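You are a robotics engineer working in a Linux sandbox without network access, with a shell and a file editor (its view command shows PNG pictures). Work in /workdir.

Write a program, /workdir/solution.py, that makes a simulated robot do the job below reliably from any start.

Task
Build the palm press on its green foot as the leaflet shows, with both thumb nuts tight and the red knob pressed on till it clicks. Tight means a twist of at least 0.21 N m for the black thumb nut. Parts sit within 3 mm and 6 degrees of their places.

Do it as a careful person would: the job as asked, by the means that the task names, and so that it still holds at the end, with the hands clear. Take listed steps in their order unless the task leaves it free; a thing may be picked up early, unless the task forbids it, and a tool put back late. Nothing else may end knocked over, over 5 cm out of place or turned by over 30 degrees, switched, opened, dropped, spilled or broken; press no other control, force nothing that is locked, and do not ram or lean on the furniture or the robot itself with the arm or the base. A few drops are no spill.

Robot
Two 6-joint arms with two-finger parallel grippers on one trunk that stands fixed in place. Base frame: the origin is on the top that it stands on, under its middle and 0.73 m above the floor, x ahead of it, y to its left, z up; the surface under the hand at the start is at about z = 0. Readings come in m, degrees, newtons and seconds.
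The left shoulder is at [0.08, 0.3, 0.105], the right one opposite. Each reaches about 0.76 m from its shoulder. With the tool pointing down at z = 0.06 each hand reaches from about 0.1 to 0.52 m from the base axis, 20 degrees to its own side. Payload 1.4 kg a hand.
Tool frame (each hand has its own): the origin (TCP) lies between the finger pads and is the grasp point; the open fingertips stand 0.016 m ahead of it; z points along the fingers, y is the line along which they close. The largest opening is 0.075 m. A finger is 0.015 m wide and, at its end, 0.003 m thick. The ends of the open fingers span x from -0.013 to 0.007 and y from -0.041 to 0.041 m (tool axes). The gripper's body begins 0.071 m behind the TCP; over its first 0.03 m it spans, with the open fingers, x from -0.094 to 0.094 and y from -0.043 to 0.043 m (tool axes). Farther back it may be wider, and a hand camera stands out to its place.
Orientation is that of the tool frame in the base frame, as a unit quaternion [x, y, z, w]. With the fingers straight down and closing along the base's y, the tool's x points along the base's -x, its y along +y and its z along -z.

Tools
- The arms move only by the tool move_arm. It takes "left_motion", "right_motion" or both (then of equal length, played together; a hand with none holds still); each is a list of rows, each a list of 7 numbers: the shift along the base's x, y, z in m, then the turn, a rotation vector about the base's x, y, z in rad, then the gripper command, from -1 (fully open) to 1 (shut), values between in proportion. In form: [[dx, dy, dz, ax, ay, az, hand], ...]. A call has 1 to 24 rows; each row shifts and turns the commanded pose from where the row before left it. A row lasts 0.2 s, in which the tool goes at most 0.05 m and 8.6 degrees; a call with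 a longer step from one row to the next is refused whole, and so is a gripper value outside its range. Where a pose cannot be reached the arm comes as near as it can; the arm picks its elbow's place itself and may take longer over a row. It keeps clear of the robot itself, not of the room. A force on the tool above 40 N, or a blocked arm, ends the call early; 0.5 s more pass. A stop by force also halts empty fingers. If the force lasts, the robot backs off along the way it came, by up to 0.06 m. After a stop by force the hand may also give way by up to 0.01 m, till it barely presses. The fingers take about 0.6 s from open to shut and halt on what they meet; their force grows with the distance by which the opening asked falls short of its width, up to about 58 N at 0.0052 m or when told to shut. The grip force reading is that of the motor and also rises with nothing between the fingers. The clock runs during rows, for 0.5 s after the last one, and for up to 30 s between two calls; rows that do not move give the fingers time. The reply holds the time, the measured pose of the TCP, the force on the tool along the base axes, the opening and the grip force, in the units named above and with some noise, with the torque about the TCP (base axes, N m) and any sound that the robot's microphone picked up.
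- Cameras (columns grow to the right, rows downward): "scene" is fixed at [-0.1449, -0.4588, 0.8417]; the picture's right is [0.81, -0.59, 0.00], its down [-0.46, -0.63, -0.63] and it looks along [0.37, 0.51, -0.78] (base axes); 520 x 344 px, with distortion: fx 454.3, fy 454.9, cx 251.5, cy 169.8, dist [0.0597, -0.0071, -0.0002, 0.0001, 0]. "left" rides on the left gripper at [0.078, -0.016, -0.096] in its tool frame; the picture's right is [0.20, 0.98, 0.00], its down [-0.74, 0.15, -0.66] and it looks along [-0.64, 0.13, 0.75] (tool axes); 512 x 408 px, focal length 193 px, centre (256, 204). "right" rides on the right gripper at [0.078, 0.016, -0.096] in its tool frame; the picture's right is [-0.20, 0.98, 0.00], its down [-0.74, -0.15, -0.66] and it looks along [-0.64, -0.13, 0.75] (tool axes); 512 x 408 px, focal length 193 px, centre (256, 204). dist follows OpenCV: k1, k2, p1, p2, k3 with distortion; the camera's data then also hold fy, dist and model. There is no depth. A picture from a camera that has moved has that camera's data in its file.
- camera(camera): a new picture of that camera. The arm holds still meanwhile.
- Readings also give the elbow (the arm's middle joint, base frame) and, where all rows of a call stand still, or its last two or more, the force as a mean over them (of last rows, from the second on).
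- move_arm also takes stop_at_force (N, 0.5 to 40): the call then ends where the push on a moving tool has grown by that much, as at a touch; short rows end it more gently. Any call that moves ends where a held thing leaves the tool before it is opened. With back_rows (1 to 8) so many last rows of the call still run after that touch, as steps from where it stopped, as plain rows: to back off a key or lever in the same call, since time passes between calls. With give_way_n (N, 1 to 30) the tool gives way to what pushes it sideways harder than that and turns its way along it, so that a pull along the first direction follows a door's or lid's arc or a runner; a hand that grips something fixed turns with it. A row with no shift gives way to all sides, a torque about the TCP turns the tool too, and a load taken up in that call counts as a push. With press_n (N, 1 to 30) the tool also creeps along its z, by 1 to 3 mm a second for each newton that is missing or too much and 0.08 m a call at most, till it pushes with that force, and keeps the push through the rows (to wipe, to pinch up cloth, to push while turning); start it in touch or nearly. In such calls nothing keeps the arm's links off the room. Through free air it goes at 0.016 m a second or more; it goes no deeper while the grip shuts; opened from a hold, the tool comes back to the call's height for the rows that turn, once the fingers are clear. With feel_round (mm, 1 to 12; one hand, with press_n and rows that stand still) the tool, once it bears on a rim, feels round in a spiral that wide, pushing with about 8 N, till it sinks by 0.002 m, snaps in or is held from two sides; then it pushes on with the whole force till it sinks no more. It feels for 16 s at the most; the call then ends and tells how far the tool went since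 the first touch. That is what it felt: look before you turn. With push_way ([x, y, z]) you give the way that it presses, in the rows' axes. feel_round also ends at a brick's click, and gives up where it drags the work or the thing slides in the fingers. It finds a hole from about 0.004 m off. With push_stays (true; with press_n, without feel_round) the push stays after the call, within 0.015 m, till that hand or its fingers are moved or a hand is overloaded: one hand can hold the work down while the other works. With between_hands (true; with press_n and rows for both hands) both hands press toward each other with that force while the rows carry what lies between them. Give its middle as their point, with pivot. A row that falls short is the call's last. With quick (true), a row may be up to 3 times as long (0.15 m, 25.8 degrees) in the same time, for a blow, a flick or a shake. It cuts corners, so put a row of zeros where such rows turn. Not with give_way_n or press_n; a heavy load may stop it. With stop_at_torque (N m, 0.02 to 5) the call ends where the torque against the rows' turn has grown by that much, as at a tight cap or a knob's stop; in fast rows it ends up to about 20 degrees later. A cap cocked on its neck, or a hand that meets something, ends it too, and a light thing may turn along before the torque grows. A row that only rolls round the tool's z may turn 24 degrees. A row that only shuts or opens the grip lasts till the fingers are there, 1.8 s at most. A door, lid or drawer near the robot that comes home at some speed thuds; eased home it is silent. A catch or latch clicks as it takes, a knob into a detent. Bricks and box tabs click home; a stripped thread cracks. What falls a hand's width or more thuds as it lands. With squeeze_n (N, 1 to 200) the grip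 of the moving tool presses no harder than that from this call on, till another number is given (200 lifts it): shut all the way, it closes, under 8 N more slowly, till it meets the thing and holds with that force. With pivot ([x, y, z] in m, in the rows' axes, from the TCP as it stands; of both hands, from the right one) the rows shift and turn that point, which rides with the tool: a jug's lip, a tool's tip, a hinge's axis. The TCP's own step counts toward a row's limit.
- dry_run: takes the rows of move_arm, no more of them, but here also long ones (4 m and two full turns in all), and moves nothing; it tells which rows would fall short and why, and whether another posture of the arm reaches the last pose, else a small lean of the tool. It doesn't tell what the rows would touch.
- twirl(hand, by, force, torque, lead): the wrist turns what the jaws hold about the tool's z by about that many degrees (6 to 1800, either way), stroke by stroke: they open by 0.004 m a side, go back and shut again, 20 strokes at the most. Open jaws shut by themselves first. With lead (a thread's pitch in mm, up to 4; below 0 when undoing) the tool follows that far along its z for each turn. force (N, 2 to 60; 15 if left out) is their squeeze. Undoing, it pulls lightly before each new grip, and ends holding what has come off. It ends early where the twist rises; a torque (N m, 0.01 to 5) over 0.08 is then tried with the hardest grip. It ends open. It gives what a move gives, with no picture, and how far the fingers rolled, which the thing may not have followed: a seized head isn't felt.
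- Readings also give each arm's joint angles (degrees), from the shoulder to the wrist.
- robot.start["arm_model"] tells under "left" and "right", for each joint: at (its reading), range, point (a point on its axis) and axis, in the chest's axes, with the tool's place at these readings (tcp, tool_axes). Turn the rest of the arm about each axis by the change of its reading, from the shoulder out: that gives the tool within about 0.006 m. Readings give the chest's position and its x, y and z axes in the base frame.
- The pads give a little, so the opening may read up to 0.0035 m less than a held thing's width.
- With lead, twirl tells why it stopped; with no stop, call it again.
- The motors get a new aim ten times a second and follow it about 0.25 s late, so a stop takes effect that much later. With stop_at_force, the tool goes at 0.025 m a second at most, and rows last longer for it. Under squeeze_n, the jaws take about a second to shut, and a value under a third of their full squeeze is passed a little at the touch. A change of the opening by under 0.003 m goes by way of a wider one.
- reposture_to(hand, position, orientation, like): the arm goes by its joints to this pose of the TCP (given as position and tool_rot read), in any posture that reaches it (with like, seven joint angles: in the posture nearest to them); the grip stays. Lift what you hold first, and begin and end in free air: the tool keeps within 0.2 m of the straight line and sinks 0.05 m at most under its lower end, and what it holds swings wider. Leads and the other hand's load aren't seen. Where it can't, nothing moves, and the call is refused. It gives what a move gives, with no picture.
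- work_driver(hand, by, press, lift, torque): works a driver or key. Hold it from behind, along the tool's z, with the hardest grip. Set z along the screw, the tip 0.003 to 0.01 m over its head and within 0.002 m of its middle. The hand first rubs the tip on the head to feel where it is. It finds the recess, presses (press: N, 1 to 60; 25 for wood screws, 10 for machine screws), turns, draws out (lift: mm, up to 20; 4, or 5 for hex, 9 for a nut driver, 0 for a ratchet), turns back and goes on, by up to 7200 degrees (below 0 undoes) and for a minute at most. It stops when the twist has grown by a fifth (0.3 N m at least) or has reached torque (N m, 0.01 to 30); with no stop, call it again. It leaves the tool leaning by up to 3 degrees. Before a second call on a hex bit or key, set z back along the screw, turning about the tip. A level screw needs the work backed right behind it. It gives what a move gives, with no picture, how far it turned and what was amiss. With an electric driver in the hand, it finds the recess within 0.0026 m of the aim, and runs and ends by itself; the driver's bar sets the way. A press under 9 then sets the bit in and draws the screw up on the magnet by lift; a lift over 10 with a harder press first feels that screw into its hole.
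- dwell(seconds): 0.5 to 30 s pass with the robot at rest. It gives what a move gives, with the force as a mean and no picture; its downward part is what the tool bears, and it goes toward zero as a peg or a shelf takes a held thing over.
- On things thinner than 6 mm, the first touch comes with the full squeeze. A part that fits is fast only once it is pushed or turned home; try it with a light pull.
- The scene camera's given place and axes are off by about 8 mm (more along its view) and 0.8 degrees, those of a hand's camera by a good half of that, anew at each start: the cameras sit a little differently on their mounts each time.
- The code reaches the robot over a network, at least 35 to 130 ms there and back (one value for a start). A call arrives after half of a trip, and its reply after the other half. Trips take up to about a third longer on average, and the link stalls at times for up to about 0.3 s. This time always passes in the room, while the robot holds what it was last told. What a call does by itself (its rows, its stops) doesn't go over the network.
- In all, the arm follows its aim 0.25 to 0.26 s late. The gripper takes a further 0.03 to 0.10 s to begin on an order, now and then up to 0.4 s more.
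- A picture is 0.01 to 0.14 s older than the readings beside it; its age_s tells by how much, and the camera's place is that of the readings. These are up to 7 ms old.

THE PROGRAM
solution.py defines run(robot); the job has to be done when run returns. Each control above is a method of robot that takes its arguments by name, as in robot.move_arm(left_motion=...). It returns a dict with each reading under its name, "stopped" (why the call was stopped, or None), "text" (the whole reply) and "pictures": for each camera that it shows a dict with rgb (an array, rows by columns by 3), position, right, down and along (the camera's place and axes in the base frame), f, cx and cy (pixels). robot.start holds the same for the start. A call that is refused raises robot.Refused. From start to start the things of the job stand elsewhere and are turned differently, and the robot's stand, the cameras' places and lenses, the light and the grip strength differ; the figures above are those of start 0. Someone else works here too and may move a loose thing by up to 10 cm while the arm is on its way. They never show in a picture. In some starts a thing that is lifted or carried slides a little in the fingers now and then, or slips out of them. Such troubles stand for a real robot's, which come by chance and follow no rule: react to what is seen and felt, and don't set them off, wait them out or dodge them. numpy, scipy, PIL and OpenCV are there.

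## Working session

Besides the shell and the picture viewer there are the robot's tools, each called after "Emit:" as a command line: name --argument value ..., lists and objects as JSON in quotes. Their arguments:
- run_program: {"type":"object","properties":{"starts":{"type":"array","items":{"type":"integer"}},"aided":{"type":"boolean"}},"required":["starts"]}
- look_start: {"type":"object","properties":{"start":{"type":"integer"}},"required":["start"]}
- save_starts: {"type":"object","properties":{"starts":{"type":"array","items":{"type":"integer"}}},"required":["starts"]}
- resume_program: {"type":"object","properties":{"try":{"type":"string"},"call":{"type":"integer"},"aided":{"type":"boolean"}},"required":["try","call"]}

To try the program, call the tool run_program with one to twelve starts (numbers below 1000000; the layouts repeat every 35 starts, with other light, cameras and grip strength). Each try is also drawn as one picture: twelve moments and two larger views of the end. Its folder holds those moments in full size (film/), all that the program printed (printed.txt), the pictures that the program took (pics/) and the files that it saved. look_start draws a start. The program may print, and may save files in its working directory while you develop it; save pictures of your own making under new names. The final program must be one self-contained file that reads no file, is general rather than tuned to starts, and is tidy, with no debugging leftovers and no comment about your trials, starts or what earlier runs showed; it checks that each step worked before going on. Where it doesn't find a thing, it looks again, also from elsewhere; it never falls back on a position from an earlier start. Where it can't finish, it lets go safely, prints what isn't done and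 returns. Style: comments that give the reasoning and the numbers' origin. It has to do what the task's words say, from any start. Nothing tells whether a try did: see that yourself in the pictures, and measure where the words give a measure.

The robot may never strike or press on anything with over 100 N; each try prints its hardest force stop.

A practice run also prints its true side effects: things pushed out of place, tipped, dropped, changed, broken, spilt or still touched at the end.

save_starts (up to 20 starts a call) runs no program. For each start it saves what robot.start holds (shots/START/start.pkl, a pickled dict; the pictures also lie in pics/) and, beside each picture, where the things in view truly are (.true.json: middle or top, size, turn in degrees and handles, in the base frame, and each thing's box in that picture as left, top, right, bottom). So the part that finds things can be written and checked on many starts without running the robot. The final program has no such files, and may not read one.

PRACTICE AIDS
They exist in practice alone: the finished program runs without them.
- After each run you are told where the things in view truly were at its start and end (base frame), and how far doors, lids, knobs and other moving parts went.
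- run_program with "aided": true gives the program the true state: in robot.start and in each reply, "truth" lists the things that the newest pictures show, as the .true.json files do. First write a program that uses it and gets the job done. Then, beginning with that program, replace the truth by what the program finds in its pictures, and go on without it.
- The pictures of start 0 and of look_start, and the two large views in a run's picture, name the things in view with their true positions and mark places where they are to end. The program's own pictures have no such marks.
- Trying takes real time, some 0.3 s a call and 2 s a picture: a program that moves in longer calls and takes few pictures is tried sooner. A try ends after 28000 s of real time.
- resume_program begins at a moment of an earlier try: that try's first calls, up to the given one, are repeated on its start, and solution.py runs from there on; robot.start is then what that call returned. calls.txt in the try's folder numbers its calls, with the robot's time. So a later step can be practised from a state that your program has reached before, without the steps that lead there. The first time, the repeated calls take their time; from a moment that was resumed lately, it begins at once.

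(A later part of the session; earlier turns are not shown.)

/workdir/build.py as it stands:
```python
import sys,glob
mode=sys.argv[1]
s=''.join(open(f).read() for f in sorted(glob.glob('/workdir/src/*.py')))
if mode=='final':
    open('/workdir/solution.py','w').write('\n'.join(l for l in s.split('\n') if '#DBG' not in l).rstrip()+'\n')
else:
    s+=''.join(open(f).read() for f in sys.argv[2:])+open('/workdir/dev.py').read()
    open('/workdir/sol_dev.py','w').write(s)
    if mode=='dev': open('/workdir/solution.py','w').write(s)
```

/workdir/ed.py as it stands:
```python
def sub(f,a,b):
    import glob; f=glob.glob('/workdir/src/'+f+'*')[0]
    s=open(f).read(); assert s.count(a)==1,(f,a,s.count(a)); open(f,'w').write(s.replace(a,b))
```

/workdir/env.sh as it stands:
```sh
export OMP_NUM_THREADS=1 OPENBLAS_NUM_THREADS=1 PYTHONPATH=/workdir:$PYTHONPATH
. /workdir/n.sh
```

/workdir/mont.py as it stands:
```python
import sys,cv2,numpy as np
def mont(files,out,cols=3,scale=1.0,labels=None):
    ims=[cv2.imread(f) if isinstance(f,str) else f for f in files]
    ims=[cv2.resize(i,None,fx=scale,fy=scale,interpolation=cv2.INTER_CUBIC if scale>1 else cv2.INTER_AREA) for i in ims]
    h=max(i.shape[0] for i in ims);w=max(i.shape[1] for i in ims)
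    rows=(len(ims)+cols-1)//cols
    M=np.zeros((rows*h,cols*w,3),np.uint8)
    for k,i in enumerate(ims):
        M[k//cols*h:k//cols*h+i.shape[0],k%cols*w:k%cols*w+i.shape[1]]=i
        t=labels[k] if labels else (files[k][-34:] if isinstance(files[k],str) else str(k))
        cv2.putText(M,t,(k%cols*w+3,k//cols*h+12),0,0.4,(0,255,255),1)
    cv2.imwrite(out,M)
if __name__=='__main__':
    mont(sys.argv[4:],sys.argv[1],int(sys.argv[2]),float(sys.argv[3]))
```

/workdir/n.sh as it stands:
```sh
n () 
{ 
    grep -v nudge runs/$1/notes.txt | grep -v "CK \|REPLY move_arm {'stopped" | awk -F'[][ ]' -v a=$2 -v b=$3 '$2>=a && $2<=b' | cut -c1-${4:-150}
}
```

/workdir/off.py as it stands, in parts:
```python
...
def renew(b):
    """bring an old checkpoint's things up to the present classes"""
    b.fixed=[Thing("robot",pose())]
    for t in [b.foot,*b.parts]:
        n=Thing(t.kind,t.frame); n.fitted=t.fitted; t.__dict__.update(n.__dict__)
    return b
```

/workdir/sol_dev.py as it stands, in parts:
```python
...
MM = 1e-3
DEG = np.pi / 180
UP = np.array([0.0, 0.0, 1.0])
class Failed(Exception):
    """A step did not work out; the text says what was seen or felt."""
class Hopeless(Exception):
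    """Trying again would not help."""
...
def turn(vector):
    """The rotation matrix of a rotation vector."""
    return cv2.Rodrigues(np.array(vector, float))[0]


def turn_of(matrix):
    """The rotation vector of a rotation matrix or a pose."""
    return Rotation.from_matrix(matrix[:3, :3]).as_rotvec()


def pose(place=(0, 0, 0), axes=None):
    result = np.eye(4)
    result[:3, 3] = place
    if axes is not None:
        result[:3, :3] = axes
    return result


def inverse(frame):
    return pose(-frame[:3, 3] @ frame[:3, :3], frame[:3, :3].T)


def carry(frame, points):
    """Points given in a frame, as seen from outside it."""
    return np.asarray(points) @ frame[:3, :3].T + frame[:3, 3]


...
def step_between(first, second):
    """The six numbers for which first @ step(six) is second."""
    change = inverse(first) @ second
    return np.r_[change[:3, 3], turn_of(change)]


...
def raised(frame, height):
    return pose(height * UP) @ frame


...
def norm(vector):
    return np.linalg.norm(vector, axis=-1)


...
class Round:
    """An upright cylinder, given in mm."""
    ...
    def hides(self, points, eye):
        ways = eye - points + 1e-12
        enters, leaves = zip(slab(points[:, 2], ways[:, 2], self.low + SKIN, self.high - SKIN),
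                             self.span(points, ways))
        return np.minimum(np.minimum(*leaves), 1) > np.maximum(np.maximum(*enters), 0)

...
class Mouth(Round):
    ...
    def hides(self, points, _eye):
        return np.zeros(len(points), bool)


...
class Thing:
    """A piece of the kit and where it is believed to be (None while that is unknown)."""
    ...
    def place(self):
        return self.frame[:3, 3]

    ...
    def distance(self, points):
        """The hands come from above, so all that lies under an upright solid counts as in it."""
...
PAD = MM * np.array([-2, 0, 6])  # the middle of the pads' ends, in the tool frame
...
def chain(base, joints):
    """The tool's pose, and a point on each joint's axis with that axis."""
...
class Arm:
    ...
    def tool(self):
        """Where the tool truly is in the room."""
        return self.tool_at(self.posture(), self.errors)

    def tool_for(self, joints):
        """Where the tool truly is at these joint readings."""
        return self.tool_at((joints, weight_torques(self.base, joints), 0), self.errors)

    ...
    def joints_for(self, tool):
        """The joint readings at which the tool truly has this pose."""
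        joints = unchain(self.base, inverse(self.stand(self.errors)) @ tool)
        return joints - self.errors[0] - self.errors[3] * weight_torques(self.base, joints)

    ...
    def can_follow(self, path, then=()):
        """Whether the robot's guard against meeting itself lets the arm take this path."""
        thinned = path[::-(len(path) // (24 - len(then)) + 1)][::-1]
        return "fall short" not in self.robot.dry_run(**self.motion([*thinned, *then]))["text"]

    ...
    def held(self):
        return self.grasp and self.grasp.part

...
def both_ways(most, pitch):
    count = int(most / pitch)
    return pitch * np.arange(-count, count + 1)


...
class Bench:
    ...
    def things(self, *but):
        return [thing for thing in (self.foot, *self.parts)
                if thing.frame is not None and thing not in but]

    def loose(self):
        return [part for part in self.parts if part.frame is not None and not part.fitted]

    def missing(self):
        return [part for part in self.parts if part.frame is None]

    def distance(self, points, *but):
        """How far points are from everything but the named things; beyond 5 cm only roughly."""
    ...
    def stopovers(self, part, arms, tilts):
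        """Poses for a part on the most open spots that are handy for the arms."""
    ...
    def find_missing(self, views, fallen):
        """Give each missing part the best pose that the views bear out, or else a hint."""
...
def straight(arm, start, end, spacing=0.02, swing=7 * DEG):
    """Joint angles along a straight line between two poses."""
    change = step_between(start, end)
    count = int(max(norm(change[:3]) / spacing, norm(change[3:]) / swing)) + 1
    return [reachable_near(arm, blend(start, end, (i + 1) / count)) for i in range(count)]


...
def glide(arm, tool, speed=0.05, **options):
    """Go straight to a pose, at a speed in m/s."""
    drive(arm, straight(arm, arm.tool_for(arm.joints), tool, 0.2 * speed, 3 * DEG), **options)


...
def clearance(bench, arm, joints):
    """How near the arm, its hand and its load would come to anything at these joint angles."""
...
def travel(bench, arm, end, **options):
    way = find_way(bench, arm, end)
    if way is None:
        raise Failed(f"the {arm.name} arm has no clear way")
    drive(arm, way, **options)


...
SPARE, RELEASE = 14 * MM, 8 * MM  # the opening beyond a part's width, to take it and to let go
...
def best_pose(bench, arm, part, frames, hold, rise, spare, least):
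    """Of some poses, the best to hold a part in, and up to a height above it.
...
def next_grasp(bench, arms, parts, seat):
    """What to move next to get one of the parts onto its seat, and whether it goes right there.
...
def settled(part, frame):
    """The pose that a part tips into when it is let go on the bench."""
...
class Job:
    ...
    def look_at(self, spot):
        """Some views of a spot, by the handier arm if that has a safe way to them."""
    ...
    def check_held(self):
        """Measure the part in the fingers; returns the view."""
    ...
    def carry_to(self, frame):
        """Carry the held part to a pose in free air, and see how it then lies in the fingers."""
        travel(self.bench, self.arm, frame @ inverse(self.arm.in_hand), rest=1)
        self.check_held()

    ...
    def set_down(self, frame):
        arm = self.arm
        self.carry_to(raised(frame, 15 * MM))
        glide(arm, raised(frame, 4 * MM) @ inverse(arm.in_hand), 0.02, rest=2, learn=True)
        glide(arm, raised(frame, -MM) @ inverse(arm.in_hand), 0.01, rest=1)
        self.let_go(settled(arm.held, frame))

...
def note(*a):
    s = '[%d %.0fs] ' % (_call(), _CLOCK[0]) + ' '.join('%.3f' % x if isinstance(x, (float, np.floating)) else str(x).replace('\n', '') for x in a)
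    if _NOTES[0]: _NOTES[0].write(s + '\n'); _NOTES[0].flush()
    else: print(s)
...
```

View /workdir/runs/032_start71/film.png

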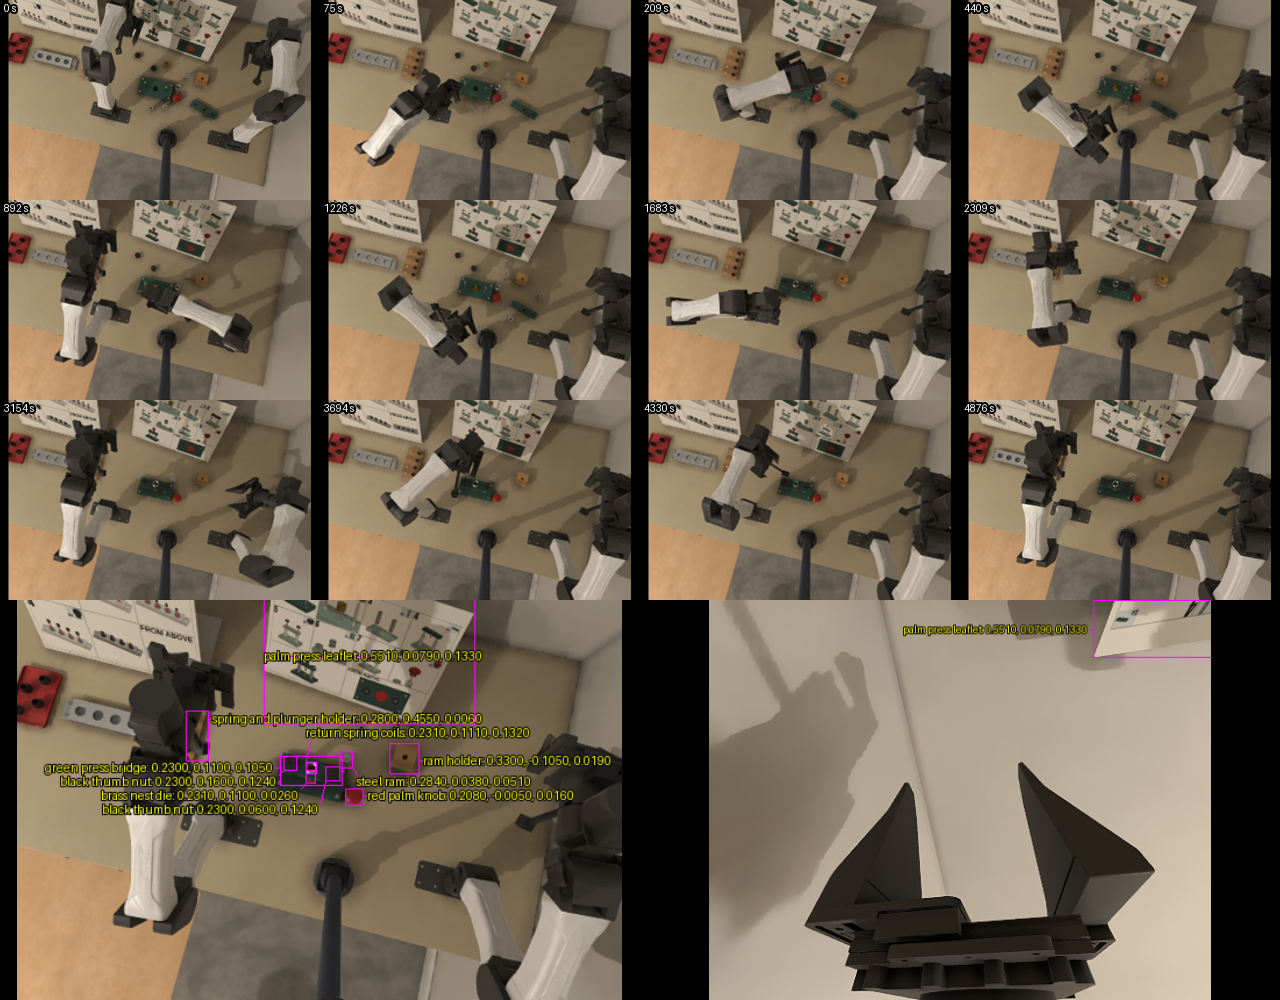

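```bash
cd /workdir && . ./env.sh && cp -r src src_v6 && cat > /tmp/p1.py <<'EOF'
from ed import sub
sub('b_','''    # The camera mast and the arms' turrets, as wide as dry_run keeps a hand away from them.
    "robot": [Round(55, 0, 65), Round(25, 65, 900)]
    + [Round(radius, 0, high, x=60, y=y) for radius, high in ((78, 100), (56, 165))
       for y in (-300, 300)],
''','''    # The camera mast and the arms' turrets, as wide as dry_run keeps a hand away from them.
    "robot": [Round(55, 0, 65), Round(25, 65, 900)]
    + [Round(radius, 0, high, x=60, y=y) for radius, high in ((78, 100), (56, 165))
       for y in (-300, 300)],
    "ledges": [Round(38, 33, 62, x=60, y=y) for y in (-222, 222)],  # they jut from the turrets
''')
sub('f_','''self.fixed = [Thing("robot", pose())]''','''self.fixed = [Thing("robot", pose()), Thing("ledges", pose())]''')
sub('g_','''def find_way(bench, arm, end):''','''def way_out(bench, arm):
    """The least level shift that gets the load out from under the robot's ledges."""
    ledges, lifted = Thing("ledges", pose()), raised(arm.goal, 7 * MM)
    load = carry(lifted @ arm.in_hand, arm.held.hull)
    for far, angle in itertools.product(MM * np.arange(0, 61, 10), DEG * np.arange(0, 360, 30)):
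        shift = far * turn(angle * UP)[0]
        if ledges.distance(load + shift).min() > 0:
            path = straight(arm, lifted, pose(shift) @ lifted)
            if not far or clearance(bench, arm, path[-1]) > 2 * MM and arm.can_follow(path):
                return shift
    return 0 * UP


def find_way(bench, arm, end):''')
sub('i_','''        arm.grasp = grasp._replace(lift=part.frame)
        glide(arm, raised(arm.goal, 0.03), 0.06, rest=1)
''','''        arm.grasp = grasp._replace(lift=part.frame)
        aside = way_out(self.bench, arm)
        if aside.any():
            note('way out', aside / MM)  #DBG
            glide(arm, raised(arm.goal, 7 * MM), 0.02, rest=1)
            glide(arm, pose(aside) @ arm.goal, rest=1)
            arm.grasp = grasp._replace(lift=pose(aside) @ part.frame)
        glide(arm, raised(arm.goal, 0.03), 0.06, rest=1)
''')
sub('i_','''        part.frame, arm.in_hand = frame, inverse(arm.tool) @ frame
        return view
''','''        part.frame, arm.in_hand = frame, inverse(arm.tool) @ frame
        if norm(turn_of(arm.in_hand @ inverse(arm.grasp.hold.in_hand))) > 9 * DEG:
            raise Failed(f"the {part.kind} has swung in the fingers")
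        return view
''')
sub('i_','''        off = step_between(pose(PAD), arm.in_hand @ inverse(planned) @ pose(PAD))
        if norm(off[:3]) > 8 * MM or norm(off[3:]) > 8 * DEG:
''','''        if norm(carry(arm.in_hand @ inverse(planned), PAD) - PAD) > 8 * MM:
''')
sub('d_','both_ways(25 * DEG,','both_ways(15 * DEG,')
sub('i_','''    def carry_to(self, frame):
        """Carry the held part to a pose in free air, and see how it then lies in the fingers."""
        travel(self.bench, self.arm, frame @ inverse(self.arm.in_hand), rest=1)
        self.check_held()

''','''    def carry_to(self, frame):
        travel(self.bench, self.arm, frame @ inverse(self.arm.in_hand), rest=1)

''')
sub('i_','''        self.carry_to(raised(frame, 15 * MM))
''','''        self.carry_to(raised(frame, 15 * MM))
        with contextlib.suppress(Failed):  # however it lies in the fingers, it has to go down
            self.check_held()
''')
sub('i_','''        self.carry_to(raised(seat, rise + 10 * MM))
''','''        self.carry_to(raised(seat, rise + 10 * MM))
        self.check_held()
''')
sub('i_','''        self.bench = None

''','''        self.bench = None
        self.searched = {}  # the views of each spot, since a part went missing

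''')
sub('i_','''        bench, views = self.bench, []
        spots = [np.array([x, bench.foot.place[1] + y, 0]) for x in (0.1, 0.27, 0.44)
                 for y in (-0.36, -0.14, 0.08, 0.3)]
        for part in bench.missing():
            hint = (part.hints or [bench.foot.frame])[0][:3, 3] * (1, 1, 0)
            spots = sorted([hint, *spots], key=lambda spot, hint=hint: norm(spot - hint))
            while part.frame is None:
                if not spots:
                    raise Hopeless(f"the {part.kind} is nowhere to be seen")
                views += self.look_at(spots.pop(0) + 0.02 * UP)
                bench.find_missing(views, fallen=True)
''','''        bench = self.bench
        all_over = [(x, bench.foot.place[1] + y, 0) for x in (0.1, 0.27, 0.44)
                    for y in (-0.36, -0.14, 0.08, 0.3)]
        while bench.missing():
            part = bench.missing()[0]
            hints = [frame[:3, 3] for frame in part.hints or [bench.foot.frame]]
            spots = [spot for spot in [*map(tuple, hints), *all_over] if spot not in self.searched]
            if not spots:
                raise Hopeless(f"the {part.kind} is nowhere to be seen")
            spot = spots[norm(spots - hints[0]).argmin()]
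            self.searched[spot] = []  # a mishap on the way there is not to be repeated
            self.searched[spot] = self.look_at(spot + 0.02 * UP)
            bench.find_missing(list(itertools.chain(*self.searched.values())), fallen=True)
        self.searched.clear()
''')
sub('i_','''            eye = (arm.tool_for(joints) @ arm.given_mount)[:3, 3]
            past = spot + 0.03 * (eye - spot) / norm(eye - spot)
            return (not any(thing.hides(past[None], eye)[0] for thing in self.bench.things())
                    and clearance(self.bench, arm, joints) > 0.025)
''','''            tool = arm.tool_for(joints)
            eye = (tool @ arm.given_mount)[:3, 3]
            past = spot + 0.03 * (eye - spot) / norm(eye - spot)
            return (tool[0, 3] > 0.08  # farther back, mast and turret would shut the hand in
                    and not any(thing.hides(past[None], eye)[0] for thing in self.bench.things())
                    and clearance(self.bench, arm, joints) > 0.025)
''')
sub('i_','allowed, lowest=0.14)','allowed, lowest=max(0.14, spot[2] + 0.07))')
sub('i_','''                grasp.part.frame, arm.grasp = arm.tool @ arm.in_hand, None
''','''                grasp.part.frame, arm.grasp = settled(grasp.part, arm.tool @ arm.in_hand), None
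''')
sub('i_','''        if arm.held:
            self.set_down(grasp.lift)
''','''        if arm.held:  # a part that had fallen may have leant on something, so it goes elsewhere
            spots = self.bench.stopovers(arm.held, [arm], [0]) if arm.held.tumbled else []
            merit, spot = best_pose(self.bench, arm, arm.held, spots, grasp.hold, 0.03, RELEASE, 0.1)
            self.set_down(spot if merit else grasp.lift)
''')
sub('i_','"""After a mishap: free the hand, and put what it still holds back where it was."""','"""After a mishap: free the hand, and put what it still holds back on the bench."""')
EOF
python3 /tmp/p1.py && sed -i 's/b.fixed=\[Thing("robot",pose())\]/b.fixed=[Thing("robot",pose()),Thing("ledges",pose())]/' off.py && python3 build.py x && cat t6.py && grep -n "fixed" src/*.py
```

```text
from off import *
sol_dev.note=lambda *a:None
def show(g): return '%s%3.0f'%(g.part.kind[:2],100*g.merit)+('%s%.0f/%.0f'%(g.arm.name[0],carry(inverse(g.hold.in_hand),PAD)[2]/MM,np.arcsin(g.hold.in_hand[2,0])/DEG) if 0<g.merit<.6 else '')
for s in sys.argv[1:]:
  arms,b=pickle.load(open('tmp/B%s.pkl'%s,'rb')); renew(b); out=[]; t0=time.time()
  for p in b.parts:
    if p.kind in('nut','spring','ram','knob') and press_would_hide(b,arms,p):
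        g=grasp_for_stopover(b,arms,p); out.append('EARLY '+show(g))
        if g.merit: p.frame=g.put; out[-1]+=str((p.place[:2]/MM).round())
  for kind,along in STEPS:
    z=HANDLING[kind]; seat=b.foot.frame@pose([along,0,z.home])
    for i in range(4):
        try: g,d=next_grasp(b,arms,[p for p in b.loose() if p.kind==kind],seat)
        except Hopeless as e: out.append('FAIL '+kind); p=[p for p in b.loose() if p.kind==kind][0]; break
        p=g.part; p.frame=g.put
        if g.merit<.6 or not d: out.append(show(g)+('' if d else '>'+str((p.place[:2]/MM).round())))
        if d: break
    p.frame=seat;p.fitted=True
    if kind=='nut':
        p.frame=raised(seat,-.0075)
  print(s,'%.0fs'%(time.time()-t0),'|'.join(out),flush=True)
src/f_search.py:81:        self.fixed = [Thing("robot", pose()), Thing("ledges", pose())]
src/f_search.py:112:                *(thing.distance(points) for thing in self.fixed)]
src/h_grasp.py:200:    bench.fixed.append(Thing("press", bench.foot.frame))
src/h_grasp.py:202:    bench.fixed.pop()
```

```bash
cd /workdir && . ./env.sh && nproc && (seq 0 34 | xargs -P 4 -n 3 python3 t6.py 2>&1 | sort -n | cut -c1-200)
```

```text
1
0 21s br 53r13/10|sp 54l29/-30
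1 26s sp 59r29/50
2 8s 
3 10s br 50r16/20
4 11s 
5 30s EARLY nu 91[ 305. -245.]|nu 41l18/-40
6 12s di 25l23/-10
7 11s 
8 10s 
9 18s di 37l23/-20|br 59l26/0>[330. 235.]
10 22s di 79>[205. -90.]
11 11s 
12 18s di 32r23/-20|br 61>[ 275. -360.]
13 33s sp 58l29/-20
14 22s di 30l23/-30
15 17s 
16 27s nu 40l15/-10
17 18s 
18 31s di 53l23/-20|nu 54l15/-30
19 24s 
20 33s EARLY nu 58l18/30[ 235. -165.]|di 21l23/-30
21 31s EARLY nu 48r18/0[140. -45.]|sp 46r29/-10
22 31s EARLY nu 76[105. 100.]|di 80>[ 175. -110.]
23 32s sl 97>[115. -75.]|br 29r13/10|ra 50r86/30
24 9s 
25 50s di 98>[ 165. -105.]|sl  5r66/40|nu 39l18/-40
26 9s 
27 27s di 37r23/-30|br 56l13/10
28 15s 
29 21s EARLY nu 83[310. 150.]
30 8s 
31 19s di 97>[135. -70.]
32 17s nu 50l18/-20
33 20s di 96>[120.  85.]
34 15s 
```

```bash
cd /workdir && . ./env.sh && cat > t50.py <<'EOF'
from off import *
L=Thing("ledges",pose())
for s in range(35):
  arms,b=pickle.load(open('tmp/B%s.pkl'%s,'rb')); renew(b)
  for p in b.parts:
    if p.frame is None: print(s,'missing',p.kind); continue
    d=L.distance(carry(p.frame,p.hull)).min()
    if d<0.03: print(s,p.kind,p.place.round(3),round(d*1000))
EOF
python3 t50.py 2>&1 | tail -30; sed 's/renew(b);/renew(b); b.fixed.pop();/' t6.py > t6b.py; python3 t6b.py 25 23 9
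```

```text
7 knob [ 0.131 -0.191 -0.   ] 18
9 bridge [ 0.061  0.146 -0.   ] -30
11 knob [ 0.102 -0.167 -0.   ] 10
13 nut [ 0.101  0.188 -0.   ] 0
18 nut [ 0.112  0.192 -0.   ] 8
19 nut [ 0.116  0.18  -0.   ] 17
23 nut [ 0.063 -0.143 -0.001] 27
25 sleeve [0.117 0.219 0.   ] 9
27 spring [ 0.135  0.225 -0.001] 26
33 bridge [ 0.144 -0.146  0.   ] 21
25 12s di 98>[ 165. -105.]|sl 49r66/40|nu 39l18/-40
23 11s sl 97>[115. -75.]|br 29r13/10|ra 50r86/30
9 8s di 45r23/-20|br 59l26/0>[330. 235.]
```

```bash
cd /workdir && . ./env.sh && cat > /tmp/p2.py <<'EOF'
from ed import sub
sub('b_','Round(38, 33, 62, x=60, y=y) for y in (-222, 222)','Round(28, 33, 60, x=60, y=y) for y in (-220, 220)')
sub('g_','if ledges.distance(load + shift).min() > 0:','if ledges.distance(load + shift).min() > 8 * MM:')
EOF
python3 /tmp/p2.py && python3 build.py x && python3 t6.py 25 9 13 && python3 t50.py | head -4 && cat > t51.py <<'EOF'
from off import *
arms,b=pickle.load(open('tmp/B9.pkl','rb')); renew(b)
seat=b.foot.frame@pose([0,0,.093])
g,d=next_grasp(b,arms,[p for p in b.loose() if p.kind=='bridge'],seat)
a=g.arm; a.grasp=g; a.in_hand=g.hold.in_hand; a.target=a.joints_for(g.lift@inverse(a.in_hand)); a.can_follow=lambda *k:True; a.opening=g.hold.width
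print(way_out(b,a), g.lift[:3,0], [(p.kind,p.place.round(3)) for p in b.parts if norm(p.place-g.lift[:3,3])<.15])
EOF
python3 t51.py 2>&1 | tail -3
```

```text
25 13s di 98>[ 165. -105.]|sl 49r66/40|nu 39l18/-40
9 9s di 37l23/-20|br 59l26/0>[330. 235.]
13 12s sp 58l29/-20
7 knob [ 0.131 -0.191 -0.   ] 28
9 bridge [ 0.061  0.146 -0.   ] -22
11 knob [ 0.102 -0.167 -0.   ] 19
13 nut [ 0.101  0.188 -0.   ] 9
[ 0.   -0.03  0.  ] [-0.022  1.    -0.   ] [('bridge', array([ 0.061,  0.146, -0.   ])), ('die', array([0.202, 0.185, 0.001])), ('knob', array([ 0.117,  0.016, -0.001]))]
```

```bash
cd /workdir && . ./env.sh && python3 build.py dev
```

```text
(no output)
```

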